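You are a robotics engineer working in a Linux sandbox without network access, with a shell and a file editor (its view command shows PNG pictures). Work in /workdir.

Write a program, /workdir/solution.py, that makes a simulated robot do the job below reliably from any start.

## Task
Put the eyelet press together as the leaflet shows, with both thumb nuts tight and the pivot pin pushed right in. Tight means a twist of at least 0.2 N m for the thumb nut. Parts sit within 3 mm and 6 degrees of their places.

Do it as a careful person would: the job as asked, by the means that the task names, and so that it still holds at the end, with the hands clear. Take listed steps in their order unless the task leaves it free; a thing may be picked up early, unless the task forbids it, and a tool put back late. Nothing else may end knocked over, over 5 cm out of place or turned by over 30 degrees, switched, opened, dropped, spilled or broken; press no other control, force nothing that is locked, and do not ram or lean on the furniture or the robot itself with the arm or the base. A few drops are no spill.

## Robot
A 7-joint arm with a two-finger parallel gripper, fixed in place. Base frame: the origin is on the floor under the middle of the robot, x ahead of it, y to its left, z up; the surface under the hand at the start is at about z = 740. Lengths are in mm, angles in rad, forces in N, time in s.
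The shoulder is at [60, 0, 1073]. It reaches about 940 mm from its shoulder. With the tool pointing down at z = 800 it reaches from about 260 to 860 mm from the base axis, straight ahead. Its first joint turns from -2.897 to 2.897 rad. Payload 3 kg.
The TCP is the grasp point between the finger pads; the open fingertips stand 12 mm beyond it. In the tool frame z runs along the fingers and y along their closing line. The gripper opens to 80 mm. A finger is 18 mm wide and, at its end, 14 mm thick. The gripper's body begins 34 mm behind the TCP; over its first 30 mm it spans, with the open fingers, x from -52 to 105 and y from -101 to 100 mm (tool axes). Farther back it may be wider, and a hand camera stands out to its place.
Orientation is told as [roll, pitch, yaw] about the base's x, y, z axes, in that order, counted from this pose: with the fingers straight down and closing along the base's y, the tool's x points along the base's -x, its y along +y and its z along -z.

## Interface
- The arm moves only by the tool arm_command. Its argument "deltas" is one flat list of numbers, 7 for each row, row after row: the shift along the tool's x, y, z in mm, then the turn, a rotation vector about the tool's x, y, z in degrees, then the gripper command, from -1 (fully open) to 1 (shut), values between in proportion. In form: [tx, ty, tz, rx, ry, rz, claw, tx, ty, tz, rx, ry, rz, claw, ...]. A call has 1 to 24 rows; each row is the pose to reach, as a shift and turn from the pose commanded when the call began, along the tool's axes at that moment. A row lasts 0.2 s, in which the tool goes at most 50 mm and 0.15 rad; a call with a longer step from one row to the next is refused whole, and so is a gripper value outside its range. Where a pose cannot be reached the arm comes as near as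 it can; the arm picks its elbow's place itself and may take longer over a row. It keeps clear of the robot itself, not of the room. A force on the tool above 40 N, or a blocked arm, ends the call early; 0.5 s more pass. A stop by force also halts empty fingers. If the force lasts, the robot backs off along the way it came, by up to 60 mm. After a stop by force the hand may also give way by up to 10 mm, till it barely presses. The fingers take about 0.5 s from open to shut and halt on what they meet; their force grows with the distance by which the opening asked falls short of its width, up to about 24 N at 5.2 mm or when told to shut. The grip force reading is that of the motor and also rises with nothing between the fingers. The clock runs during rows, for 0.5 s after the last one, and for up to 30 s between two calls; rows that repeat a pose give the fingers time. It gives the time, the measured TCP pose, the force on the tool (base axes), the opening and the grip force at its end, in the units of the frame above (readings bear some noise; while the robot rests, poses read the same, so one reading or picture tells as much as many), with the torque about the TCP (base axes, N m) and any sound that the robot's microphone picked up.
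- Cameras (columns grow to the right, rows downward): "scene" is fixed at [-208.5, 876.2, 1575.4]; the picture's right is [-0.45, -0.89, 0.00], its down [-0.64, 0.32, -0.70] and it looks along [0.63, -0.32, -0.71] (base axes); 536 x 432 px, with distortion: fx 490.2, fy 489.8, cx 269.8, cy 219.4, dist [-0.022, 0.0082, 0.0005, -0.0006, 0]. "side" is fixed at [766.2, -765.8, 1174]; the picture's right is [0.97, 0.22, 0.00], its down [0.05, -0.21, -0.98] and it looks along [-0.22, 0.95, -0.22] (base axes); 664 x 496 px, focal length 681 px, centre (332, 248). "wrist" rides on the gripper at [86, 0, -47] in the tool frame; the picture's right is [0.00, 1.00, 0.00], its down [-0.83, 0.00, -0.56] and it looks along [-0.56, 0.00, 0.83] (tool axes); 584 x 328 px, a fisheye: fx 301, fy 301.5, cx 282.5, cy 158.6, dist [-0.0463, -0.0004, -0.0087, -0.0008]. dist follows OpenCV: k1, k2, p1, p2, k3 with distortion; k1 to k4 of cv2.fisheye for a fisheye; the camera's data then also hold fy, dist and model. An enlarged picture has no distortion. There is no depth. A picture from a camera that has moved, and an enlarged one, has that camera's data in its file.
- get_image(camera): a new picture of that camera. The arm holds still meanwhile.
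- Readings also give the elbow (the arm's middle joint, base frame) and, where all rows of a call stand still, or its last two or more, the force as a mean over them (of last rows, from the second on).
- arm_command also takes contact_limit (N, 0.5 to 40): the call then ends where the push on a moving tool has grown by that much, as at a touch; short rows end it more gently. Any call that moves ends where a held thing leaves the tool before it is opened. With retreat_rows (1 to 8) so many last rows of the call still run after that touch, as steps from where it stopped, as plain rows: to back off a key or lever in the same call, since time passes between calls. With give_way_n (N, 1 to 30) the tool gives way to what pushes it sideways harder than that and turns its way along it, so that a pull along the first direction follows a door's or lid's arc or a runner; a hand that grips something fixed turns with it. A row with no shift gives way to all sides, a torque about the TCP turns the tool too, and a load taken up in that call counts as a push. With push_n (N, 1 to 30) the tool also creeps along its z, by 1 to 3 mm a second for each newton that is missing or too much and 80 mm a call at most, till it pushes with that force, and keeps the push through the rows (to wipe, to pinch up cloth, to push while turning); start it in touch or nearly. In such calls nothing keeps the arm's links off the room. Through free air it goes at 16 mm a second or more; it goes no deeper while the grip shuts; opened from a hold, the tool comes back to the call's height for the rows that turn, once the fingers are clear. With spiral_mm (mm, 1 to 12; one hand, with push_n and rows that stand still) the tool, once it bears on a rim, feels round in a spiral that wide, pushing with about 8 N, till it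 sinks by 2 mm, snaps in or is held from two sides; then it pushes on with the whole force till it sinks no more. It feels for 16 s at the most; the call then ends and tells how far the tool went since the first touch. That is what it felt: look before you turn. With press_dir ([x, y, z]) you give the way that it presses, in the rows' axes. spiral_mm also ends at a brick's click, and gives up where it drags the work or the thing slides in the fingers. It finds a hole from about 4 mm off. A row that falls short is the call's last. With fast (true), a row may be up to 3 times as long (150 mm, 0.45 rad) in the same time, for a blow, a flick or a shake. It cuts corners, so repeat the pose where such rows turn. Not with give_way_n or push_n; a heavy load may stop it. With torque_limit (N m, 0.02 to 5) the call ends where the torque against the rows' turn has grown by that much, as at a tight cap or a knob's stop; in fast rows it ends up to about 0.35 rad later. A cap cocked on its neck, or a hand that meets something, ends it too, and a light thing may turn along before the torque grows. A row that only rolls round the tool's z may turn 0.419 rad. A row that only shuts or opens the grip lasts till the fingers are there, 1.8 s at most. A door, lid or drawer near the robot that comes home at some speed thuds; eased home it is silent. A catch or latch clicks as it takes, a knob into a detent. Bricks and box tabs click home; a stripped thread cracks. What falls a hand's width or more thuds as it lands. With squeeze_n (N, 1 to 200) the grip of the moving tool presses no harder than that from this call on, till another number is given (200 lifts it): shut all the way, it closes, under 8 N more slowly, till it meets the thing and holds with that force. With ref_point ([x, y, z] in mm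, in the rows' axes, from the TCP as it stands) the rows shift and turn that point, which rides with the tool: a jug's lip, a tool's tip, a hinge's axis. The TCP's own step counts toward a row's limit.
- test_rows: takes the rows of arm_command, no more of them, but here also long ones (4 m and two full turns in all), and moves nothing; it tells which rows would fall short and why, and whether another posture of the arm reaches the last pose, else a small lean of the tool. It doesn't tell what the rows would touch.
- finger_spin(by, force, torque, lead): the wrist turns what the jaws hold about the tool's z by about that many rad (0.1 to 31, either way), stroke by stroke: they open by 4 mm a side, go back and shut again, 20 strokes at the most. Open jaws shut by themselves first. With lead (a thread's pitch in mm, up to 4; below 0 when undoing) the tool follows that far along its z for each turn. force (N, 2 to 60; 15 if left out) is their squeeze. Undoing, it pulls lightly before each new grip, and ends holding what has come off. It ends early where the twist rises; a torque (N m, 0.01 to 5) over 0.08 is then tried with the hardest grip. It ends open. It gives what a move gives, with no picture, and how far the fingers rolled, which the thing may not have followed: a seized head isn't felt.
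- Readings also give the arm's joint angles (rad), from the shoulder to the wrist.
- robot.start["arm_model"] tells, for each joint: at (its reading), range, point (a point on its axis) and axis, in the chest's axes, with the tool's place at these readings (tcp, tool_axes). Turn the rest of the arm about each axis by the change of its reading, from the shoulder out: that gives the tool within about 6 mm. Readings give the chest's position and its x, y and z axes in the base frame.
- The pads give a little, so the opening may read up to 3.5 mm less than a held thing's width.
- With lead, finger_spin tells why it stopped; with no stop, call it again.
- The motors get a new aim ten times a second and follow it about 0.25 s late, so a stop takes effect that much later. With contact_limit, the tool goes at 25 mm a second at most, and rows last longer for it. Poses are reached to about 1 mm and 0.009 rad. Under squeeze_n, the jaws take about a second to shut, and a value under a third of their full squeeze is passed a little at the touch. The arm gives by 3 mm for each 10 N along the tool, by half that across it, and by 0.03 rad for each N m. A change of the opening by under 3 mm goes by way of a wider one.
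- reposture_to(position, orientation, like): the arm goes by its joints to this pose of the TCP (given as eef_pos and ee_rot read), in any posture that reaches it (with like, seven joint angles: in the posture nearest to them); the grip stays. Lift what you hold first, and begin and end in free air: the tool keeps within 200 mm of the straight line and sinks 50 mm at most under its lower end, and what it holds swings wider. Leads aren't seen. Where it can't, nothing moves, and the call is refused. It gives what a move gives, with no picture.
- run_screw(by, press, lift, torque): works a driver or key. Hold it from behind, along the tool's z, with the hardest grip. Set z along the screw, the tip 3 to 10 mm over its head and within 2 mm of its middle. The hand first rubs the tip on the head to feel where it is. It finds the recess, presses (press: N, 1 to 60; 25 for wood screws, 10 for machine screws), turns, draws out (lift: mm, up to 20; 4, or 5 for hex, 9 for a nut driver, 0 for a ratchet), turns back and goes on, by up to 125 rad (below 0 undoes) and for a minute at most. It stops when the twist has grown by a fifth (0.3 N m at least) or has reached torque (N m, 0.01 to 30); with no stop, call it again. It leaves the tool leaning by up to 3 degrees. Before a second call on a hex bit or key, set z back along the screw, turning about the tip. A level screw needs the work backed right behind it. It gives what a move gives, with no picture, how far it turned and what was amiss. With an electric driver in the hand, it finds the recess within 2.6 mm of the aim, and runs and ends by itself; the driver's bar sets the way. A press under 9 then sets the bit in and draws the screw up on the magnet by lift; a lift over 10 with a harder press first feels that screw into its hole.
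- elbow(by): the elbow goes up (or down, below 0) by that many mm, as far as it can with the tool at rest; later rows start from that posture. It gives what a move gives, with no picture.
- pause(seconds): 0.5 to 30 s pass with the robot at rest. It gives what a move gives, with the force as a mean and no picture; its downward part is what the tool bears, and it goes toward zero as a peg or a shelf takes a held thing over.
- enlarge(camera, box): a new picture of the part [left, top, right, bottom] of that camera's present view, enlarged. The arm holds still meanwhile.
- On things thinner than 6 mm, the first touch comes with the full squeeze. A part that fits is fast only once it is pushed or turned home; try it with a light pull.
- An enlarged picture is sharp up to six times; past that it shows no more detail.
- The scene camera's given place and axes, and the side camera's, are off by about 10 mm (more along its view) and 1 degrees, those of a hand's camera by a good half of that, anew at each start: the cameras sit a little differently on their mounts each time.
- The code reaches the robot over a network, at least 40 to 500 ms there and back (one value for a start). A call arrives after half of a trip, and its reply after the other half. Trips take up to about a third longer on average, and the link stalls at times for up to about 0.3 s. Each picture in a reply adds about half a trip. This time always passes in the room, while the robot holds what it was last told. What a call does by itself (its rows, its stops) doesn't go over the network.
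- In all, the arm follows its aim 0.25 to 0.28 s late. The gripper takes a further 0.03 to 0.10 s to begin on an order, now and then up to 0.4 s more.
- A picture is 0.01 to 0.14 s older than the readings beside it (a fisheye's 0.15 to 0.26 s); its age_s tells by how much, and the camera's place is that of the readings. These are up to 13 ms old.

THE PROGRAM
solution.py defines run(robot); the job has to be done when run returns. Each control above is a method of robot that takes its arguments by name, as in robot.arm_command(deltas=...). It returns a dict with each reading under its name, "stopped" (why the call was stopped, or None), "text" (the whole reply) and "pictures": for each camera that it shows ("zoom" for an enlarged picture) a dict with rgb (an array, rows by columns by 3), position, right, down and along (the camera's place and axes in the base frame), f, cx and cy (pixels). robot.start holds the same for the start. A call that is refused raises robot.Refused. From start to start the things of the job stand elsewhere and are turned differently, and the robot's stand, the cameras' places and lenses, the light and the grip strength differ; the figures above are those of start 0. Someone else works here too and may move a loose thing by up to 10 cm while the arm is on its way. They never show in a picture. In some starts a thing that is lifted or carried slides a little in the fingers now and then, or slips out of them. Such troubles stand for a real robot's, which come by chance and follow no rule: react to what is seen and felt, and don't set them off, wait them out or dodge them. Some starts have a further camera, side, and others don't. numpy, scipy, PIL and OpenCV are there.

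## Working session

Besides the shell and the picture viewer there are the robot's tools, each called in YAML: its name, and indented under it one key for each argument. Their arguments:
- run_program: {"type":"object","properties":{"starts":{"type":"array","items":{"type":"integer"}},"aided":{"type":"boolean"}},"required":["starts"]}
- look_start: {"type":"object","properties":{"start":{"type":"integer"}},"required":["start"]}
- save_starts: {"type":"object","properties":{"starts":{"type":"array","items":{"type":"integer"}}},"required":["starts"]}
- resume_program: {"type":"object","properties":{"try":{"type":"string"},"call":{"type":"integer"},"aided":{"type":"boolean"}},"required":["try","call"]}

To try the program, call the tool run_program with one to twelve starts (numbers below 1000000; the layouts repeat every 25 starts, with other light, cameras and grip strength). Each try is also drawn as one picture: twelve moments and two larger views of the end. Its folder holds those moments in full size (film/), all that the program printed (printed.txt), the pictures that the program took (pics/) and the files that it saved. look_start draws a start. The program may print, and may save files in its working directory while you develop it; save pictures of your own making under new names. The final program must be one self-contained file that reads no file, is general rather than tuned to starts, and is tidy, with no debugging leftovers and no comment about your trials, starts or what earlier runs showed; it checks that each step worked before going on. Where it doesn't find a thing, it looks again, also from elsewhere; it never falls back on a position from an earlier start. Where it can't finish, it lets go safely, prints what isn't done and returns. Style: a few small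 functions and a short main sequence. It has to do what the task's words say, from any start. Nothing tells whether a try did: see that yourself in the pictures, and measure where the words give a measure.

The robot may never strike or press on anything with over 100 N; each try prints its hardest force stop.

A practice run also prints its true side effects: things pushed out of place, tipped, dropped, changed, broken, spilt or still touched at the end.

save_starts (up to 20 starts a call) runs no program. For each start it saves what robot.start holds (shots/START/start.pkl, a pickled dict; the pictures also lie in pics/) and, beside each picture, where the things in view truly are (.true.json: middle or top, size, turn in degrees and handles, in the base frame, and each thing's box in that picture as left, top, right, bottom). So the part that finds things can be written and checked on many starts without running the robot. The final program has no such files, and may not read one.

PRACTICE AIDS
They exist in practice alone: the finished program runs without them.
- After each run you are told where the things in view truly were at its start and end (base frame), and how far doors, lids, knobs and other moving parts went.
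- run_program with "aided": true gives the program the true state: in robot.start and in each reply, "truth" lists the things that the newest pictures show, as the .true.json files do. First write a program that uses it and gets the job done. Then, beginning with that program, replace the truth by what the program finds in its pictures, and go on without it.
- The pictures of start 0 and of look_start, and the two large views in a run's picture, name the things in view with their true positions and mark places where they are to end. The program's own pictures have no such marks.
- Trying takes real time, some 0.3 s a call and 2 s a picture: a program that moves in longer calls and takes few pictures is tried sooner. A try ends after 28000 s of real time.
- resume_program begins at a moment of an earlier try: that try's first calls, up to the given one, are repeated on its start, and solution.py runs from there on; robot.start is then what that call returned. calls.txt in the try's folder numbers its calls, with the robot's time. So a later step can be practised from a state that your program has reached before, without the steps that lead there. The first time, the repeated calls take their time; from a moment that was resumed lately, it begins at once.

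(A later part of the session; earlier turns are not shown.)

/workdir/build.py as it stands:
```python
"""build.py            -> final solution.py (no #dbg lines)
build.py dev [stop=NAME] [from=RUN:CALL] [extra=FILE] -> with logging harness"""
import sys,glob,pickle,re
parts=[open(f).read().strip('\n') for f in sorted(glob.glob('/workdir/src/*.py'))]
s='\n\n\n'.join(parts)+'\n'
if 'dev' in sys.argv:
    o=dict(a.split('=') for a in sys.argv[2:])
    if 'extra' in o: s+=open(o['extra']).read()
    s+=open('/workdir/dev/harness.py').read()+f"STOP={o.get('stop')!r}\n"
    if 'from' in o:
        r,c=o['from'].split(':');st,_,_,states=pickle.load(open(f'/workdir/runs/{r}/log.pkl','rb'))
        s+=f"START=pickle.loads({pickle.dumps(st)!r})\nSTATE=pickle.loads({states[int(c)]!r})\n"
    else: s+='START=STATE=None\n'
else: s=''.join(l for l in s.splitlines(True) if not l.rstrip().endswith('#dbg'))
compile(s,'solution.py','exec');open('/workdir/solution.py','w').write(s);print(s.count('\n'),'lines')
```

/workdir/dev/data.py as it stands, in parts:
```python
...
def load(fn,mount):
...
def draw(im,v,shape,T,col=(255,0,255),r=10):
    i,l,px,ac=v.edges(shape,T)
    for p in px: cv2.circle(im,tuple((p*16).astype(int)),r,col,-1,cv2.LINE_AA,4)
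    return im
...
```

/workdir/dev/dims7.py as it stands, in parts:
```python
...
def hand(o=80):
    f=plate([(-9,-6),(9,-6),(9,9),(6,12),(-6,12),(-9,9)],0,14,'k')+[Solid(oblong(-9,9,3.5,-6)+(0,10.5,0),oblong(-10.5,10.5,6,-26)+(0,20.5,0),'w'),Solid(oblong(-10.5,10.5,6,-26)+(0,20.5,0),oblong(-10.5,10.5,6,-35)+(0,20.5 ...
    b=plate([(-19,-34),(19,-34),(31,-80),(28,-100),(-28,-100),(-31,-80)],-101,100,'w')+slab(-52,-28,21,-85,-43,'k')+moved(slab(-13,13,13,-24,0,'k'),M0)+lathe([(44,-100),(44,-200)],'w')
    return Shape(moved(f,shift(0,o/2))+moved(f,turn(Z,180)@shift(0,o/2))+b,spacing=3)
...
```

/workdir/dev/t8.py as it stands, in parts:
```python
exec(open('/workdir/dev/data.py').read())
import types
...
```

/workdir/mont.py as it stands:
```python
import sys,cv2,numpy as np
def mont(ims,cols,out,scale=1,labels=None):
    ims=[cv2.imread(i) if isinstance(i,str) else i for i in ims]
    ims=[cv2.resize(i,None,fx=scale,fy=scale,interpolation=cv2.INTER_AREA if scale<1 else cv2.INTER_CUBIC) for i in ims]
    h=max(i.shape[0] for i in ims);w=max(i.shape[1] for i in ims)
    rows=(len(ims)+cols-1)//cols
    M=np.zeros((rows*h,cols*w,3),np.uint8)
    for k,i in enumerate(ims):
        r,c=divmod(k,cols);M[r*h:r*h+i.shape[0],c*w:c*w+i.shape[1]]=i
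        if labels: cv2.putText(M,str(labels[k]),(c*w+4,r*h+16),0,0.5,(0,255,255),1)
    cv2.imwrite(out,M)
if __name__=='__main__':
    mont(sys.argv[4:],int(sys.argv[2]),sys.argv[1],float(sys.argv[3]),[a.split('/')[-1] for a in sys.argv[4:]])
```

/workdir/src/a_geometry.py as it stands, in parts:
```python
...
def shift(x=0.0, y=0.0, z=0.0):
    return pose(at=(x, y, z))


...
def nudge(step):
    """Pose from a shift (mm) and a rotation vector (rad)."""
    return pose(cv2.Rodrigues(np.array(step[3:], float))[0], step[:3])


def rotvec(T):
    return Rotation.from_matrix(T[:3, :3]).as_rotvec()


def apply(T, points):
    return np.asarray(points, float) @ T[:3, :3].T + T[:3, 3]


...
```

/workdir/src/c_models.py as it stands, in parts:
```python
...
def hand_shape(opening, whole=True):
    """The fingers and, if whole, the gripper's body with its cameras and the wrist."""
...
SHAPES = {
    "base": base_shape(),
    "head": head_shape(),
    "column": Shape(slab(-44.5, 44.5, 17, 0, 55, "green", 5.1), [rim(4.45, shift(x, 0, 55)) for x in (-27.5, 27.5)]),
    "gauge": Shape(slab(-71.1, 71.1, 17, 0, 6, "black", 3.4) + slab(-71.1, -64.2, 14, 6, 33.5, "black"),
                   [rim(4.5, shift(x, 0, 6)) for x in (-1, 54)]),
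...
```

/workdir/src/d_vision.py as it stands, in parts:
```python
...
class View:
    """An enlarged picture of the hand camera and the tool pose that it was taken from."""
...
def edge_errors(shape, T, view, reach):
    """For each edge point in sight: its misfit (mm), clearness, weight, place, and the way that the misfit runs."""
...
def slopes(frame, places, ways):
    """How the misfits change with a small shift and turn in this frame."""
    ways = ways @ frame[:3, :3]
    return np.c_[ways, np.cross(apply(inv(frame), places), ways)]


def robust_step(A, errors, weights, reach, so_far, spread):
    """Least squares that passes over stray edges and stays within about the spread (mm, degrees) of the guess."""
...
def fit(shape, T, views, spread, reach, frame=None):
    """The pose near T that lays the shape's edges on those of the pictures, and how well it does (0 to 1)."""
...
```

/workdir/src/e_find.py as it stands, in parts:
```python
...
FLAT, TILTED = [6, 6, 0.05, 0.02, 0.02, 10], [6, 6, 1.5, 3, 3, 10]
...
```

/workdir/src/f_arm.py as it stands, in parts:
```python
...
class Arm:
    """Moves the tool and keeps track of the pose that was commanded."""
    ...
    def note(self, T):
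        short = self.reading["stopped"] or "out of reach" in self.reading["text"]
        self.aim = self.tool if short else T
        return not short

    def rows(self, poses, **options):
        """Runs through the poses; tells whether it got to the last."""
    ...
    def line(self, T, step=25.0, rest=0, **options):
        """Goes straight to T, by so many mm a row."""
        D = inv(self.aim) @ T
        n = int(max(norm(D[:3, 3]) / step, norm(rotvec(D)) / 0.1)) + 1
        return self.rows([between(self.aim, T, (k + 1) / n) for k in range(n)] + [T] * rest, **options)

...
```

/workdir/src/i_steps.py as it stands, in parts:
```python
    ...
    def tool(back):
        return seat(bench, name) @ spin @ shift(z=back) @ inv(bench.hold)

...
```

View /workdir/m.png

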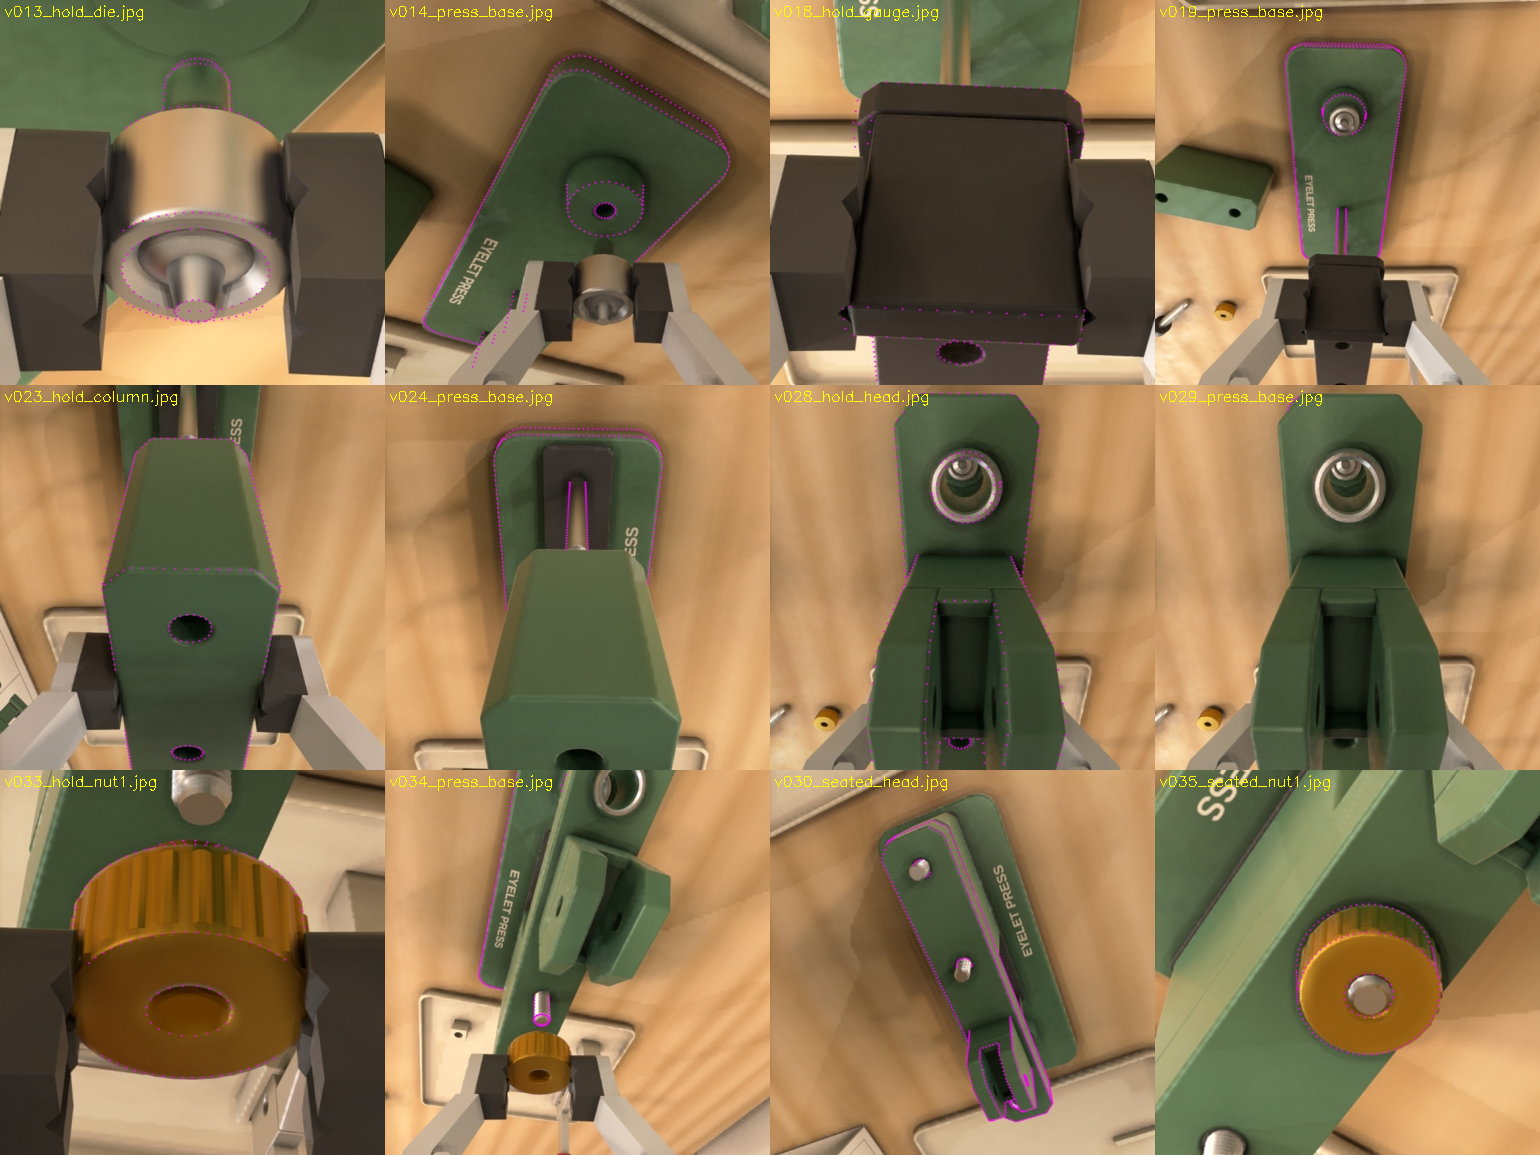

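```bash
cd /workdir && sed -n '1,3p;54,66p' runs/013_start12/calls.txt | cut -c1-200; grep -v -E "search|identify|^(eef|ee_rot|wrist_force|joint|elbow|chest|finger_force|mean|wrist_t)|settle|locate|last |down " runs/013_start7/out.txt | sed 's/: the force on the tool changed by as much as was asked.*//' | cut -c1-140 | grep -E "hold|shut|lifted|push|spin|rolled|stopped|heard|plan"; grep settle runs/013_start12/out.txt | head -40
```

```text
1 1.1 s arm_command
2 3.9 s reposture_to
3 4.0 s enlarge
54 132.4 s enlarge
55 132.9 s enlarge
56 134.6 s arm_command
57 135.7 s arm_command
58 136.8 s arm_command
59 137.9 s arm_command
60 139.0 s arm_command
61 140.1 s arm_command
62 141.3 s arm_command
63 144.0 s arm_command
64 145.3 s arm_command
65 146.7 s arm_command
66 148.0 s arm_command
35 94s plan die cost 3.59 0.0 0.0 at [ 0.  0. 27.] z [ 0.  0. -1.] x [-1.  0.  0.]
49 118s   shut 20 18.5 44.0 [ 0.1  0.3 -0.1]
50 121s   lifted 18.5 [ 0.2 -0.5 -0.8] [-0.05, 0.0, 0.03]
54 129s [9] hold die score 0.44 moved [-0.29 -0.45  1.33] [ 0.12 -0.43 -0.04]
60 138s   push 6.1 [ 0.38 -0.33  9.83] [ 0.19  0.07 -0.5 ] stopped in row 10
61 139s   push 4 [ 0.43 -0.02  4.83] [2.02 0.6  1.9 ] None
62 142s   push -2 [0.25 0.03 0.33] [-1.54 -0.75 -1.  ] stopped in row 8
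71 160s plan gauge cost 7.12 0.08 0.38 at [-68.12   0.    22.95] z [ 0.17  0.   -0.98] x [-0.98  0.   -0.17]
81 182s   shut 28 27.8 44.2 [ 0.1 -0.4 -1.1]
82 185s   lifted 27.8 [ 0.  -0.2 -1.7] [-0.02, 0.01, -0.02]
86 193s [14] hold gauge score 0.21 moved [-0.28  0.33 -0.52] [-0.31  0.11  0.08]
95 206s   push 100.2 [-1.3  -0.14 99.48] [ 0.51 -0.25  0.  ] None
97 214s   push 4 [-0.21  0.28  4.88] [ 0.09  0.35 -0.3 ] None
98 217s   push -2 [-0.27 -0.17  1.68] [ 0.48 -0.15  1.7 ] stopped in row 8
107 236s plan column cost 1.94 0.3 4.3 at [ 0.  0. 54.] z [ 0.  0. -1.] x [-1.  0.  0.]
116 254s   shut 34 33.8 43.7 [0.7 0.3 1.3]
117 257s   lifted 33.8 [ 1.   0.4 -3.4] [0.02, 0.02, 0.0]
121 263s [19] hold column score 0.55 moved [-0.68 -0.87 -0.44] [-0.21 -0.28 -0.03]
130 275s   push 94.2 [ -0.5    0.3  100.74] [ 0.2  -0.56  1.  ] stopped in row 7
131 276s   push 4 [ -0.53   0.4  100.74] [ 0.54 -0.34  0.2 ] stopped in row 3
132 278s   push -2 [ -0.53   0.4  100.74] [ 0.19 -0.25 -0.1 ] stopped in row 5
141 293s plan head cost 3.89 0.74 0.52 at [-24.52   0.    58.95] z [ 0.17  0.   -0.98] x [ 0.98 -0.    0.17]
150 312s   shut 26 26.0 44.4 [-2.2 -0.5 -1.3]
151 315s   lifted 26.0 [ 0.6  0.3 -5.2] [0.09, -0.04, 0.0]
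155 324s [24] hold head score 0.37 moved [-0.04 -0.69 -0.98] [0.34 0.2  0.04]
164 335s   push 39.2 [-0.09 -0.48 44.7 ] [ 0.54 -0.34  0.2 ] stopped in row 7
165 337s   push 4 [-1.19 -0.85 43.9 ] [-2.07  0.77  2.5 ] stopped in row 3
166 338s   push -2 [-0.91 -0.87 44.2 ] [ 0.58 -0.75 -0.4 ] stopped in row 4
175 357s plan nut 1 cost 3.07 0.0 0.3 at [ 0.  0. 15.] z [ 0.  0. -1.] x [-1.  0.  0.]
187 378s   shut 26 25.3 44.2 [ 0.7 -0.5  0.6]
188 380s   lifted 25.3 [ 1.1 -0.6 -0.5] [0.04, 0.0, 0.0]
192 388s [29] hold nut 1 score 0.53 moved [-0.04 -1.13 -0.9 ] [-0.36 -0.87 -0.69]
201 401s   push 13.4 [-0.02 -0.18 12.82] [ 1.42  0.16 -0.6 ] None
202 465s   spin 10.13 time_s: 465.4
fingers rolled: 19.024
203 528s   spin 7.62 time_s: 528.2
fingers rolled: 15.708
204 604s   spin 11.72 time_s: 603.7
fingers rolled: 9.425
205 611s   spin 11.52 time_s: 610.8
fingers rolled: 0.0
stopped: the jaws are shut, and hold nothing
214 628s plan nut 2 cost 3.07 1.3 0.0 at [ 0.  0. 15.] z [ 0.  0. -1.] x [-1.  0.  0.]
224 646s   shut 26 23.9 44.1 [ 0.7  0.3 -0.2]
225 648s   lifted 23.9 [ 0.2  0.8 -0.6] [-0.02, -0.03, 0.01]
229 658s [34] hold nut 2 score 0.56 moved [-0.19  0.49  1.43] [ 0.05  0.35 -0.  ]
238 671s   push 13.4 [ 0.19  0.   15.79] [-0.31  0.64  1.6 ] stopped in row 12
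239 702s   spin 13.28 time_s: 702.3
heard: thud
fingers rolled: 3.84
stopped: the grip shut on nothing
248 717s plan spring cost 4.58 0.38 0.38 at [-2.26  0.   27.8 ] z [ 0.17  0.   -0.98] x [-0.98  0.   -0.17]
257 735s   shut 23.3 21.8 43.3 [ 1.2  1.6 -1.1]
258 738s   lifted 21.8 [ 0.3  1.3 -1.1] [0.01, -0.01, -0.03]
262 745s [39] hold spring score 0.44 moved [-0.89  0.13  0.12] [-0.5   1.93  0.52]
271 756s   push -1.5 [-0.04 -0.82  6.27] [ 0.4  -1.96  3.1 ] stopped in row 4
280 770s plan ram cost 4.28 0.81 2.04 at [-3.83  0.   16.21] z [ 0.77  0.   -0.64] x [-0.64  0.   -0.77]
294 797s   shut 26 24.5 43.5 [1.  0.2 1.9]
295 800s   lifted 24.5 [1.1 0.3 0.1] [0.0, -0.04, 0.01]
299 808s [44] hold ram score 0.51 moved [0.47 0.14 1.3 ] [0.14 1.65 0.98]
306 818s   push 59 [ 0.29 -0.2  59.37] [-0.69  0.2   0.4 ] None
307 823s   push 4 [ 0.59 -0.21  2.87] [ 0.61 -0.96 -0.1 ] None
308 825s   push -2 [ 0.06  0.15 -2.53] [ 0.37  1.16 -0.5 ] None
317 842s plan lever cost 2.13 0.0 0.0 at [ 19.52   0.   116.52] z [-0.01  0.   -1.  ] x [-1.    0.    0.01]
327 863s   shut 20.6 20.0 44.3 [-0.7  0.2  1.1]
328 866s   lifted 20.0 [ 0.4  0.4 -1.2] [-0.03, 0.03, 0.0]
332 873s [49] hold lever score 0.31 moved [-1.61  0.1   0.62] [ 0.2  -2.04  0.08]
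341 886s   push 18.7 [-0.08 -0.66 18.79] [-0.28 -0.1   0.4 ] None
342 888s   push 4 [ 0.11 -0.62  4.19] [ 0.38 -0.19  0.  ] None
343 891s   push -2 [-0.02 -0.34 -3.31] [ 0.82  0.07 -0.1 ] None
352 906s plan pin cost 3.68 1.74 2.93 at [-10.34   0.    14.76] z [ 0.94  0.   -0.34] x [-0.34  0.   -0.94]
45 111s    settle [ 0.35  1.03 -0.94] [-0.11 -0.2   0.33]
46 112s    settle [-0.05  0.33  0.16] [-0.11 -0.2   0.33]
56 135s    settle [-1.34  0.97 -0.49] [ 0.21 -0.07 -0.08]
57 136s    settle [0.56 0.07 0.91] [ 0.21 -0.07 -0.08]
58 137s    settle [ 0.56  0.17 -0.19] [ 0.21 -0.07 -0.08]
59 138s    settle [-0.24  0.57  0.01] [ 0.21 -0.07 -0.08]
60 139s    settle [-0.94 -0.23  0.21] [ 0.21 -0.07 -0.08]
61 140s    settle [ 0.46 -0.03  0.21] [ 0.21 -0.07 -0.08]
79 173s    settle [-0.24 -0.7   0.3 ] [-0.19 -0.11  0.24]
80 174s    settle [ 0.36  0.2  -0.  ] [-0.19 -0.11  0.24]
90 194s    settle [-1.04  0.32 -0.5 ] [0.17 0.17 0.12]
91 196s    settle [-0.24 -0.08 -0.2 ] [0.17 0.17 0.12]
92 197s    settle [0.53 0.82 0.  ] [0.17 0.16 0.06]
93 198s    settle [-0.14 -0.18  0.  ] [0.17 0.17 0.12]
111 240s    settle [-0.77 -0.29 -1.32] [0.04 0.15 0.28]
112 241s    settle [-0.67  0.91 -0.12] [0.04 0.15 0.28]
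113 242s    settle [ 0.23  0.41 -0.12] [-0.08  0.15  0.28]
123 260s    settle [0.53 1.13 0.63] [0.01 0.05 0.39]
124 261s    settle [-0.07  0.23 -0.37] [0.01 0.05 0.39]
125 262s    settle [-0.57 -0.57  0.13] [0.01 0.05 0.39]
126 263s    settle [-0.57 -0.57 -0.07] [0.01 0.05 0.39]
127 264s    settle [ 0.93 -0.17  0.53] [0.01 0.05 0.39]
128 266s    settle [-0.17  0.53 -0.07] [0.01 0.05 0.39]
147 310s    settle [ 0.56  0.27 -0.33] [-0.12 -0.06  0.09]
148 311s    settle [-0.94 -0.33  0.37] [-0.12 -0.06  0.09]
149 312s    settle [0.66 0.07 0.37] [-0.12 -0.06  0.09]
150 314s    settle [0.66 0.07 0.47] [-0.12 -0.06  0.09]
151 315s    settle [-0.54  0.47 -0.63] [-0.12 -0.06  0.09]
152 316s    settle [-0.14 -0.93  0.27] [-0.12 -0.06  0.09]
163 336s    settle [-1.25  1.32  0.33] [-0.24  0.2  -0.11]
164 337s    settle [ 0.25 -0.58 -0.17] [-0.24  0.2  -0.11]
165 338s    settle [ 0.75  0.42 -0.57] [-0.24  0.2  -0.11]
166 339s    settle [ 0.15 -0.98  0.33] [-0.24  0.2  -0.11]
167 340s    settle [-0.45  0.62  0.73] [-0.24  0.2  -0.11]
168 341s    settle [ 0.35 -0.08  0.03] [-0.24  0.2  -0.11]
187 384s    settle [-1.06 -0.22  0.31] [-0.05 -0.16  0.18]
188 386s    settle [-0.36 -0.22 -0.09] [-0.05 -0.16  0.18]
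198 404s    settle [-0.85 -0.1   0.08] [0.02 0.35 0.03]
199 405s    settle [ 0.35  0.4  -0.02] [ 0.02  0.35 -0.09]
200 406s    settle [0.35 0.4  0.08] [0.02 0.35 0.03]
```

```bash
cd /workdir && cat > dev/x1.py <<'EOF'

def run(robot):
    arm=Arm(robot);arm.claw=1.0;arm.rows([arm.aim]*2);T0=arm.tool.copy();f0=arm.force
    def rep(tag,t0):
        r=arm.reading;extra=[l for l in r['text'].split('\n') if l.split(':')[0] not in('time_s','eef_pos','ee_rot','wrist_force','wrist_torque','finger_force','joint angles','elbow','chest position','chest axes','truth')]
        note(tag,'pos',arm.tool[:3,3]-T0[:3,3],'rot',np.degrees(rotvec(arm.tool@inv(T0))),'F',arm.force-f0,'dt',r['time_s']-t0,' | '.join(extra)[:330])
    def back(off):
        arm.aim=arm.tool;arm.line(shift(z=T0[2,3]+1-arm.tool[2,3])@arm.aim,3,rest=1)
        for _ in range(2): arm.rows([shift(*off,0)@T0@inv(arm.tool)@arm.aim]*2)
    d=(T0[:3,:3].T@-Z).tolist()
    for off in ((0,0),(1,0),(-1,0),(0,1),(0,-1),(2.2,0),(0,-2.5)):
        for tag,n,o in (('give',10,dict(push_n=5,give_way_n=1.5,press_dir=d)),('spiral',3,dict(push_n=8,spiral_mm=3,press_dir=d))):
            back(off);note('off',off,arm.tool[:3,3]-T0[:3,3]);t0=arm.reading['time_s']
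            try: arm.rows([arm.aim]*n,**o);rep('   '+tag,t0)
            except robot.Refused as e: note('refused',e)
EOF
python build.py dev extra=dev/x1.py
```

```text
1183 lines
```

resume_program:
  try: "runs/013_start12"
  call: 62

```text
start 12: the program ran to its end; ended at 269 s after 57 calls; force stops 0; side effects: press die is still touched; picture: runs/014_start12/film.png
truly, at the start (base frame, mm): press base middle [646.0, 60.0, 801.0], turned -92.0 degrees; lower die middle [735.0, 37.0, 754.0], turned -179.0 degrees; edge gauge middle [554.0, 429.0, 769.0], turned 124.0 degrees; column block middle [535.0, 64.0, 767.0], turned 163.0 degrees; press head middle [673.0, 300.0, 780.0], turned 87.0 degrees; return spring middle [477.0, -304.0, 751.0], turned 125.0 degrees; press ram middle [400.0, -168.0, 750.0], turned -49.0 degrees; press lever middle [738.0, -219.0, 809.0], turned -90.0 degrees; pivot pin middle [665.0, -221.0, 752.0], turned -90.0 degrees; thumb nut middle [478.0, -158.0, 748.0], turned -11.0 degrees; thumb nut middle [561.0, -198.0, 752.0], turned 137.0 degrees; wide cream tray middle [663.0, 315.0, 746.0], turned -90.0 degrees; narrow cream tray middle [663.0, -185.0, 762.0], turned -90.0 degrees
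truly, at the end (base frame, mm): press base middle [643.0, 57.0, 801.0], turned -91.0 degrees; lower die middle [644.0, 123.0, 776.0], turned -51.0 degrees; edge gauge middle [554.0, 429.0, 769.0], turned 124.0 degrees; column block middle [535.0, 64.0, 767.0], turned 163.0 degrees; press head middle [673.0, 300.0, 780.0], turned 87.0 degrees; return spring middle [477.0, -304.0, 751.0], turned 125.0 degrees; press ram middle [400.0, -168.0, 750.0], turned -49.0 degrees; press lever middle [738.0, -219.0, 809.0], turned -90.0 degrees; pivot pin middle [665.0, -221.0, 752.0], turned -90.0 degrees; thumb nut middle [478.0, -158.0, 748.0], turned -11.0 degrees; thumb nut middle [561.0, -198.0, 752.0], turned 137.0 degrees; wide cream tray middle [663.0, 315.0, 746.0], turned -90.0 degrees; narrow cream tray middle [663.0, -185.0, 762.0], turned -90.0 degrees; eyelet press leaflet middle [918.0, 380.0, 873.0], turned -90.0 degrees
```

```bash
cd /workdir && cut -c1-400 runs/014_start12/out.txt | grep -v '     >'
```

```text
4 146s off (0, 0) [-0.6  0.5 -0.7]
5 148s    give pos [  0.3  -1.4 -11. ] rot [0.   0.   0.06] F [-0.3 -0.7  0.8] dt 2.7 mean force: [0.73, -1.2, 1.36] | grip_width: 18.5 | joints allow a turn about the tool's z of: [1.396, -5.585]
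8 152s off (0, 0) [ 0.1 -0.1  0.2]
9 160s    spiral pos [  0.5  -3.1 -14.3] rot [-0.07 -0.23  0.28] F [-0.7 -4.5  1.3] dt 7.9 mean force: [0.21, -1.51, 6.23] | grip_width: 18.5 | joints allow a turn about the tool's z of: [1.396, -5.585] | the tool went since the first touch: [-0.1, -1.9, -0.1] | stopped in row 3: it sank and bears again, or is held from two sides; the commanded pose is now the measured one
12 165s off (1, 0) [0.6 0.2 0.3]
13 168s    give pos [ 1.   0.5 -1.3] rot [-0.23  0.2  -0.34] F [ 1.5 -2.8  4.3] dt 2.7 mean force: [-0.27, -0.85, 3.84] | grip_width: 18.5 | joints allow a turn about the tool's z of: [1.396, -5.585]
16 171s off (1, 0) [ 1.5  0.5 -0.3]
17 176s    spiral pos [  0.3  -3.1 -14.3] rot [-0.35 -0.32  0.4 ] F [-0.4 -1.1  0.8] dt 5.3 mean force: [-1.13, -0.46, 5.88] | grip_width: 18.5 | joints allow a turn about the tool's z of: [1.396, -5.585] | the tool went since the first touch: [-1.1, -3.5, -13.0] | stopped in row 3: it sank and bears again, or is held from two sides; the commanded pose is now the measured one
20 180s off (-1, 0) [-1.4  0.  -0.5]
21 183s    give pos [-1.2  0.3 -1.7] rot [ 0.29 -0.3   0.28] F [ 0.5 -2.   5.8] dt 2.8 mean force: [-0.3, -0.79, 3.98] | grip_width: 18.5 | joints allow a turn about the tool's z of: [1.396, -5.585]
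24 186s off (-1, 0) [-1.1  0.6 -0.6]
25 192s    spiral pos [  0.1  -3.1 -14.2] rot [-0.66 -0.48  0.11] F [ 0.3 -0.3  1.6] dt 5.0 mean force: [-0.73, -0.67, 5.69] | grip_width: 18.5 | joints allow a turn about the tool's z of: [1.396, -5.585] | the tool went since the first touch: [0.9, -3.7, -12.9] | stopped in row 3: it sank and bears again, or is held from two sides; the commanded pose is now the measured one
28 196s off (0, 1) [ 0.2  1.1 -0.2]
29 199s    give pos [ 0.2  0.8 -1.6] rot [ 0.3   0.16 -0.34] F [-1.   1.   5.5] dt 2.8 mean force: [-0.89, -0.1, 4.34] | grip_width: 18.5 | joints allow a turn about the tool's z of: [1.396, -5.585]
32 202s off (0, 1) [ 0.1 -0.2 -0.2]
33 207s    spiral pos [  0.4  -3.1 -14.2] rot [-0.63 -0.27  0.17] F [-0.4 -0.3  0.6] dt 5.2 mean force: [-0.9, -0.53, 5.9] | grip_width: 18.5 | joints allow a turn about the tool's z of: [1.396, -5.585] | the tool went since the first touch: [0.3, -3.0, -12.9] | stopped in row 3: it sank and bears again, or is held from two sides; the commanded pose is now the measured one
36 211s off (0, -1) [-0.3 -0.2 -0.1]
37 214s    give pos [-0.5 -0.5 -1.5] rot [ 0.08 -0.15 -0.46] F [-0.8 -0.8  4.9] dt 2.7 mean force: [-0.78, -0.22, 4.17] | grip_width: 18.5 | joints allow a turn about the tool's z of: [1.396, -5.585]
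40 217s off (0, -1) [-0.1 -1.8 -0.8]
41 226s    spiral pos [ -4.3  -4.3 -14.4] rot [-0.25 -0.13 -0.11] F [-5.6 -5.   5.2] dt 8.9 mean force: [0.59, -1.42, 6.31] | grip_width: 18.6 | joints allow a turn about the tool's z of: [1.396, -5.585] | the tool went since the first touch: [-4.7, -1.0, 0.0] | stopped in row 3: it sank and bears again, or is held from two sides; the commanded pose is now the measured one
44 231s off (2.2, 0) [ 2.2  0.1 -0.2]
45 233s    give pos [ 2.5  0.  -1.3] rot [ 0.13 -0.25 -0.  ] F [ 1.8 -0.8  5.9] dt 2.7 mean force: [-0.86, -0.14, 4.18] | grip_width: 18.5 | joints allow a turn about the tool's z of: [1.396, -5.585]
48 237s off (2.2, 0) [2.4 0.2 0.3]
49 254s    spiral pos [ 2.6  3.1 -1.4] rot [-0.02 -0.21 -0.35] F [-0.9 -2.7  9.1] dt 17.3 mean force: [-0.34, -0.23, 7.61] | grip_width: 18.5 | joints allow a turn about the tool's z of: [1.396, -5.585] | the tool went since the first touch: [-0.2, 2.8, 0.0]
52 257s off (0, -2.5) [-0.3 -2.8 -0.5]
53 260s    give pos [ 0.3 -2.7 -1.4] rot [-0.13  0.25  0.18] F [-1.1 -1.2  5.7] dt 2.7 mean force: [-1.07, -0.37, 4.03] | grip_width: 18.5 | joints allow a turn about the tool's z of: [1.396, -5.585]
56 263s off (0, -2.5) [-0.8 -2.4 -0.7]
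57 269s    spiral pos [ -4.4  -4.1 -14.4] rot [-0.33  0.02  0.35] F [-0.3 -1.2  1.2] dt 5.4 mean force: [-1.25, -0.5, 5.86] | grip_width: 18.6 | joints allow a turn about the tool's z of: [1.396, -5.585] | the tool went since the first touch: [-4.2, -1.9, -12.9] | stopped in row 3: it sank and bears again, or is held from two sides; the commanded pose is now the measured one
57 269s end real 274
```

```bash
cd /workdir && cat >> dev/data.py <<'EOF'
def unpack(p,mount=None):
    v=View(dict(rgb=cv2.imdecode(p['jpg'],1),f=p['f'],cx=p['cx'],cy=p['cy']),p['tool'],p['mount'].copy() if mount is None else mount,p['opening'],p['wide'])
    v.hand={k:((hand_shape(p['opening']-4,False) if k=='fingers' else SHAPES[k]),T) for k,T in p['hand'].items()}
    return v
def runlog(r): return pickle.load(open(glob.glob(f'/workdir/runs/{r}*/log.pkl')[0] if not r[-1].isdigit() or '_' not in r else f'/workdir/runs/{r}/log.pkl','rb'))
def fitviews(f,mount=None):
    n,tag,name,pv,score,T,was,poses,table=f;vs=[unpack(p,mount) for p in pv]
    for v in vs: v.screens=[(SHAPES[k],U) for k,U in poses.items() if k!=name]+[t for k,t in v.hand.items() if k!=name]
    return vs
EOF
cat > dev/ba.py <<'EOF'
exec(open('/workdir/dev/data.py').read())
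for r in sys.argv[1:]:
    st,log,fits,_=runlog(r);m0=[f for f in fits if f[1]=='locate'][0][3][0]['mount'].copy();mount=m0.copy();items=[]
    for f in fits:
        if f[1]=='last':
            g=[x for x in fits if x[1]=='locate' and x[2]==f[2] and x[0]<f[0]][-1]
            items.append([f[2],f[5].copy(),fitviews(g,mount)+fitviews(f,mount)])
    def spread():
        out=[]
        for n,T,vs in items:
            d=np.array([(apply(fit(SHAPES[n],T,[v],FLAT,2)[0],SHAPES[n].middle)-apply(T,SHAPES[n].middle))[:2] for v in vs]);out.append(norm(d-d.mean(0),axis=1))
        return np.array(out)
    for it in items: it[1]=fit(SHAPES[it[0]],it[1],it[2],[6,6,3,.02,.02,10] if it[0] not in('gauge','ram','pin') else TILTED,2)[0]
    print(r,'before',spread().mean(1),'z',np.array([it[1][2,3] for it in items]))
    sofar=np.zeros(6+6*len(items))
    for reach in (1.8,1.3,1,1,.8,.8,.7,.7):
        rows=[];fr=[shift(*apply(T,SHAPES[n].middle)) for n,T,_ in items]
        for k,(n,T,vs) in enumerate(items):
            for v in vs:
                e,c,w,p,ways=edge_errors(SHAPES[n],T,v,reach);A=np.zeros((len(e),len(sofar)));A[:,:6]=-slopes(v.camera,p,ways);A[:,6+6*k:12+6*k]=slopes(fr[k],p,ways);rows.append((A,e,c*w))
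        sp=[3,3,3,1,1,1]+sum([[6,6,3,.02,.02,10] if n not in('gauge','ram','pin') else TILTED for n,_,_ in items],[])
        s=robust_step(*map(np.concatenate,zip(*rows)),reach,sofar,sp);sofar+=s;mount[:]=mount@nudge(s[:6])
        for k,it in enumerate(items): it[1]=fr[k]@nudge(s[6+6*k:12+6*k])@inv(fr[k])@it[1]
    print('   after',spread().mean(1),'z',np.array([it[1][2,3] for it in items]),'\n   mount change',mount[:3,3]-m0[:3,3],np.degrees(rotvec(mount@inv(m0))),'at tcp',(mount@inv(m0))[:3,3])
EOF
export OMP_NUM_THREADS=1; python dev/ba.py 013_start3 013_start7 013_start12; python - <<'EOF'
import pickle
st,log,fits,_=pickle.load(open('/workdir/runs/013_start12/log.pkl','rb'))
print([l[2]['truth'] for l in log if l[2].get('truth')][30][:2]); print(log[60][2].keys())
EOF
```

```text
013_start3 before [0.15 0.18 0.31 0.38 0.28 0.17 0.23 0.13 0.31] z [740.21 747.15 739.92 744.48 743.7  739.35 743.56 752.32 744.35]
   after [0.06 0.21 0.29 0.33 0.18 0.1  0.13 0.19 0.17] z [739.55 746.77 739.28 743.79 743.   738.81 742.43 751.8  743.67] 
   mount change [0.49 0.45 0.37] [ 0.15 -0.05 -0.07] at tcp [0.44 0.43 0.29]
013_start7 before [0.41 0.09 0.15 0.14 0.45 0.34 0.23 0.27 0.19] z [744.89 749.27 739.26 743.29 740.03 743.26 739.36 761.37 744.47]
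   after [0.1  0.25 0.14 0.14 0.14 0.34 0.39 0.18 0.1 ] z [743.61 748.51 738.25 742.7  739.03 742.43 738.08 760.28 743.45] 
   mount change [0.5  0.02 1.5 ] [ 0.04 -0.15 -0.1 ] at tcp [0.39 0.13 1.28]
013_start12 before [0.3  0.47 0.32 0.45 0.68 0.27 0.52 0.4  0.32 0.24] z [740.02 752.55 738.91 743.95 743.97 738.93 739.53 752.88 743.88 751.  ]
   after [0.38 0.12 0.27 0.15 0.31 0.58 0.23 0.25 0.19 0.46] z [740.59 752.87 739.68 744.36 743.54 739.92 739.83 752.85 744.21 751.91] 
   mount change [ 0.54 -0.88 -0.33] [ 0.02 -0.09 -0.39] at tcp [ 0.46 -0.27 -0.47]
[{'name': 'press base', 'centre': [646.0, 60.0, 801.0], 'size': [215.0, 85.0, 123.0], 'yaw': -92.0, 'tilt': 0, 'foot_top_z': [740.0, 863.0]}, {'name': 'lower die', 'centre': [735.0, 37.0, 754.0], 'size': [20.0, 20.0, 29.0], 'yaw': -179.0, 'tilt': 0, 'foot_top_z': [740.0, 769.0]}]
dict_keys(['stopped', 'text', 'time_s', 'eef_pos', 'ee_rot', 'wrist_force', 'wrist_torque', 'grip_width', 'finger_force', 'joint angles', 'elbow', "joints allow a turn about the tool's z of", 'chest position', 'chest axes', 'truth'])
```

```bash
cd /workdir && cat > dev/t9.py <<'EOF'
exec(open('/workdir/dev/data.py').read())
for r in sys.argv[1:]:
    st,log,fits,_=runlog(r);print(r)
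    for f in fits:
        if f[1]=='hold':
            v=fitviews(f)[0];H=inv(v.tool)@f[5];H0=inv(v.tool)@f[6];p=apply(inv(H0),(0,0,5))
            T,s=fit(SHAPES[f[2]],f[5],[v],[5,5,5,3,3,3],1.3,v.tool);H1=inv(v.tool)@T
            print('  %-7s'%f[2],'prior',apply(H0,p)-5*Z,'fit',apply(H,p)-5*Z,'free',apply(H1,p)-5*Z,round(s,2),np.degrees(rotvec(H1@inv(H0))))
EOF
export OMP_NUM_THREADS=1; python dev/t9.py 013_start3 013_start7 013_start12 013_start14; python mont.py m.png 4 0.66 runs/013_start12/v043*.jpg runs/013_start12/v044*.jpg runs/013_start12/v045*.jpg runs/013_start12/v048*.jpg runs/013_start12/v049*.jpg runs/013_start12/v052*.jpg runs/013_start12/v053*.jpg runs/013_start12/v054*.jpg runs/013_start12/v055*.jpg runs/013_start12/v057*.jpg runs/013_start12/v058*.jpg runs/013_start12/v059*.jpg
```

```text
013_start3
  die     prior [0. 0. 0.] fit [-0.83 -0.18 -0.48] free [-0.94 -0.18 -0.42] 0.43 [ 1.07 -0.34  0.04]
  gauge   prior [ 0. -0.  0.] fit [-0.37 -0.03 -0.56] free [-0.17 -0.09 -0.58] 0.29 [ 0.13 -0.13  0.37]
  column  prior [ 0. -0.  0.] fit [-0.21  0.3  -0.17] free [-0.21  0.32 -0.17] 0.55 [ 0.08 -0.24  0.16]
  head    prior [ 0. -0.  0.] fit [-0.34 -0.25 -0.2 ] free [-0.35 -0.54 -0.16] 0.39 [-0.22  0.13  0.01]
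  nut 1   prior [ 0. -0. -0.] fit [ 0.47  0.01 -1.26] free [ 0.83  0.03 -1.47] 0.56 [-0.13 -0.25  0.07]
  nut 2   prior [0. 0. 0.] fit [ 0.02  0.11 -1.01] free [ 0.46  0.14 -1.27] 0.55 [-0.01 -0.18  0.12]
  spring  prior [0. 0. 0.] fit [-0.54  0.16  3.3 ] free [2.04 0.26 1.94] 0.46 [-0.64 -1.19 -0.53]
  ram     prior [0. 0. 0.] fit [-0.07 -0.32 -0.15] free [-0.1  -0.38 -0.13] 0.53 [0.6  0.49 0.91]
  lever   prior [-0.  0.  0.] fit [-0.   -0.56 -1.59] free [ 0.58 -0.65 -2.24] 0.34 [-0.61 -0.2  -0.69]
013_start7
  die     prior [ 0. -0.  0.] fit [-0.24 -0.43  1.33] free [-0.47 -0.44  1.47] 0.44 [ 0.09 -0.34 -0.01]
  gauge   prior [-0.  0.  0.] fit [-0.3   0.35 -0.64] free [-0.24  0.45 -0.73] 0.21 [-0.04  0.36  0.28]
  column  prior [0. 0. 0.] fit [-0.57 -0.95 -0.44] free [-0.57 -1.03 -0.44] 0.55 [-0.28 -0.29  0.05]
  head    prior [ 0. -0.  0.] fit [-0.12 -0.57 -0.91] free [-0.1  -0.61 -0.94] 0.37 [0.27 0.2  0.02]
  nut 1   prior [ 0. -0. -0.] fit [-0.03 -1.13 -0.9 ] free [ 0.07 -1.35 -0.97] 0.56 [-0.09 -0.89 -0.77]
  nut 2   prior [-0. -0.  0.] fit [-0.2   0.49  1.43] free [0.22 0.53 1.19] 0.57 [ 0.27  0.5  -0.02]
  spring  prior [0. 0. 0.] fit [-1.29  0.02  0.15] free [-2.16  0.08  0.68] 0.44 [-0.7   1.85  0.68]
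  ram     prior [ 0. -0.  0.] fit [-0.28 -0.33  2.2 ] free [-1.   -0.45  2.84] 0.52 [0.12 2.47 1.12]
  lever   prior [ 0. -0.  0.] fit [ 0.1   0.23 -0.24] free [ 0.16  0.3  -0.29] 0.31 [ 0.27 -2.08  0.12]
013_start12
  die     prior [0. 0. 0.] fit [-0.99  0.21 -0.28] free [-1.32  0.23 -0.09] 0.43 [-0.06 -0.36 -0.14]
  gauge   prior [0. 0. 0.] fit [-0.36  0.38 -0.46] free [-0.49  0.47 -0.39] 0.37 [-1.04  0.46  0.45]
  column  prior [ 0.  0. -0.] fit [-0.35  0.17 -0.49] free [-0.26  0.18 -0.63] 0.52 [ 0.06 -0.17 -0.18]
  head    prior [0. 0. 0.] fit [-0.27  0.05 -0.52] free [-0.32  0.36 -0.29] 0.42 [0.12 0.14 0.07]
  nut 1   prior [0. 0. 0.] fit [ 0.17 -0.47 -1.15] free [ 0.54 -0.53 -1.44] 0.5 [ 0.38 -0.15 -0.  ]
  nut 2   prior [-0. -0.  0.] fit [ 0.51 -0.17 -0.88] free [ 0.97 -0.23 -1.15] 0.53 [ 0.26 -0.18  0.09]
  spring  prior [0. 0. 0.] fit [-0.85  0.82  3.39] free [2.32 1.28 1.57] 0.44 [-0.27  3.27 -1.33]
  ram     prior [-0.  0.  0.] fit [-4.55  0.67  2.46] free [-4.98  0.84  2.55] 0.48 [-1.19 -6.03 -3.96]
  lever   prior [-0. -0. -0.] fit [ 0.96  0.11 -1.32] free [ 2.53  0.21 -2.09] 0.32 [ 0.02 -0.5   1.16]
  pin     prior [0. 0. 0.] fit [-0.49  0.24 -0.33] free [-0.44  0.83 -0.18] 0.36 [-0.27 -5.34  2.25]
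013_start14
  die     prior [ 0.  0. -0.] fit [-0.23 -0.14 -0.07] free [-0.26 -0.15 -0.06] 0.44 [ 0.14 -0.38 -0.06]
```

View /workdir/m.png

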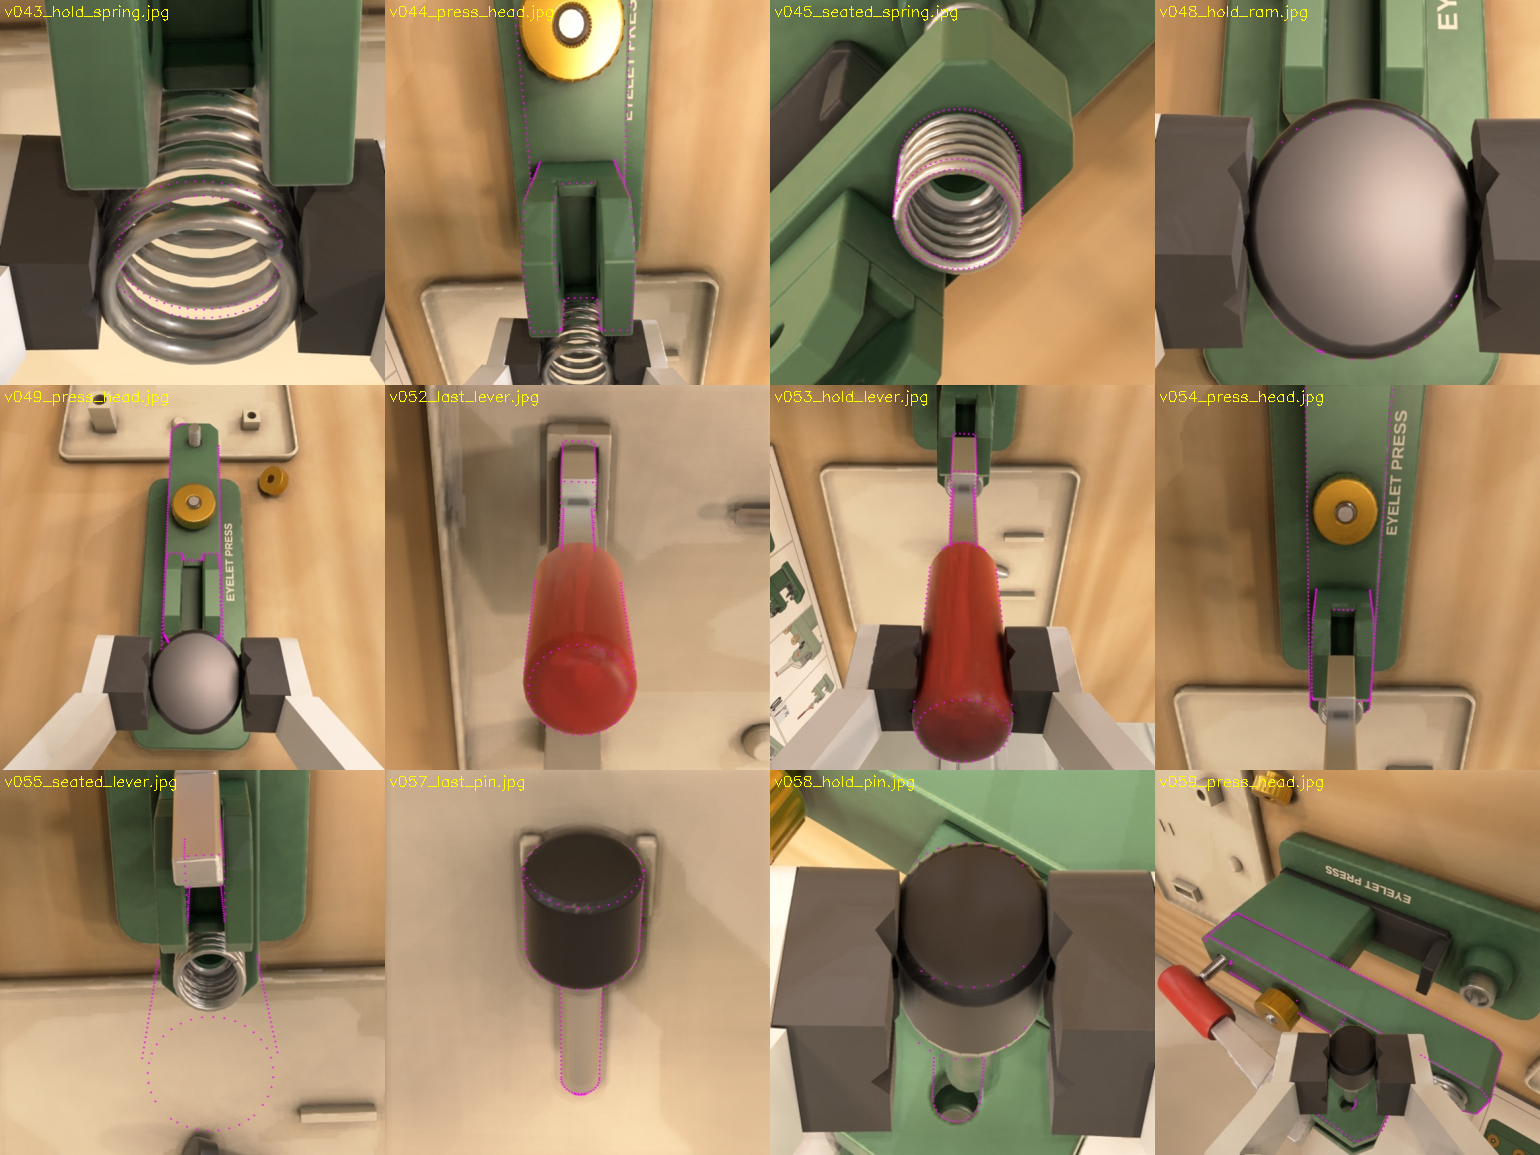

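```bash
cd /workdir && ls runs/013_start12/film runs/013_start12/pics | tr '\n' ' ' | cut -c1-600; cat > dev/t10.py <<'EOF'
exec(open('/workdir/dev/data.py').read())
ims=[];labs=[]
for a in sys.argv[3:]:
    r,ns=a.split(':');fits=runlog(r)[2]
    for n in ns.split(','):
        f=[x for x in fits if x[0]==int(n.rstrip('+'))][0]
        for v in fitviews(f):
            im=(255*(v.rgb[...,::-1]/255.)**0.65).astype(np.uint8).copy()
            if n[-1]=='+': draw(im,v,SHAPES[f[2]],f[5])
            ims.append(im);labs.append(f'{r} {n} {f[1]}')
mont(ims,int(sys.argv[1]),'/workdir/m.png',float(sys.argv[2]),labs)
EOF
python dev/t10.py 3 0.85 013_start12:28,27,26,54 013_start7:24
```

```text
runs/013_start12/film: 00_0s.png 01_23s.png 02_71s.png 03_120s.png 04_153s.png 05_194s.png 06_246s.png 07_310s.png 08_388s.png 09_639s.png 10_790s.png 11_956s.png  runs/013_start12/pics: 000_scene.json 000_scene.png 000_side.json 000_side.png 000_wrist.json 000_wrist.png 003_zoom.json 003_zoom.png 006_zoom.json 006_zoom.png 008_zoom.json 008_zoom.png 010_zoom.json 010_zoom.png 013_zoom.json 013_zoom.png 017_zoom.json 017_zoom.png 020_zoom.json 020_zoom.png 024_zoom.json 024_zoom.png 025_zoom.json 025_zoom.png 026_zoom.json 026_zoom.png 029_zoom.json 029_zoom.png 032_zoom.json 032_zoom.png 035_
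```

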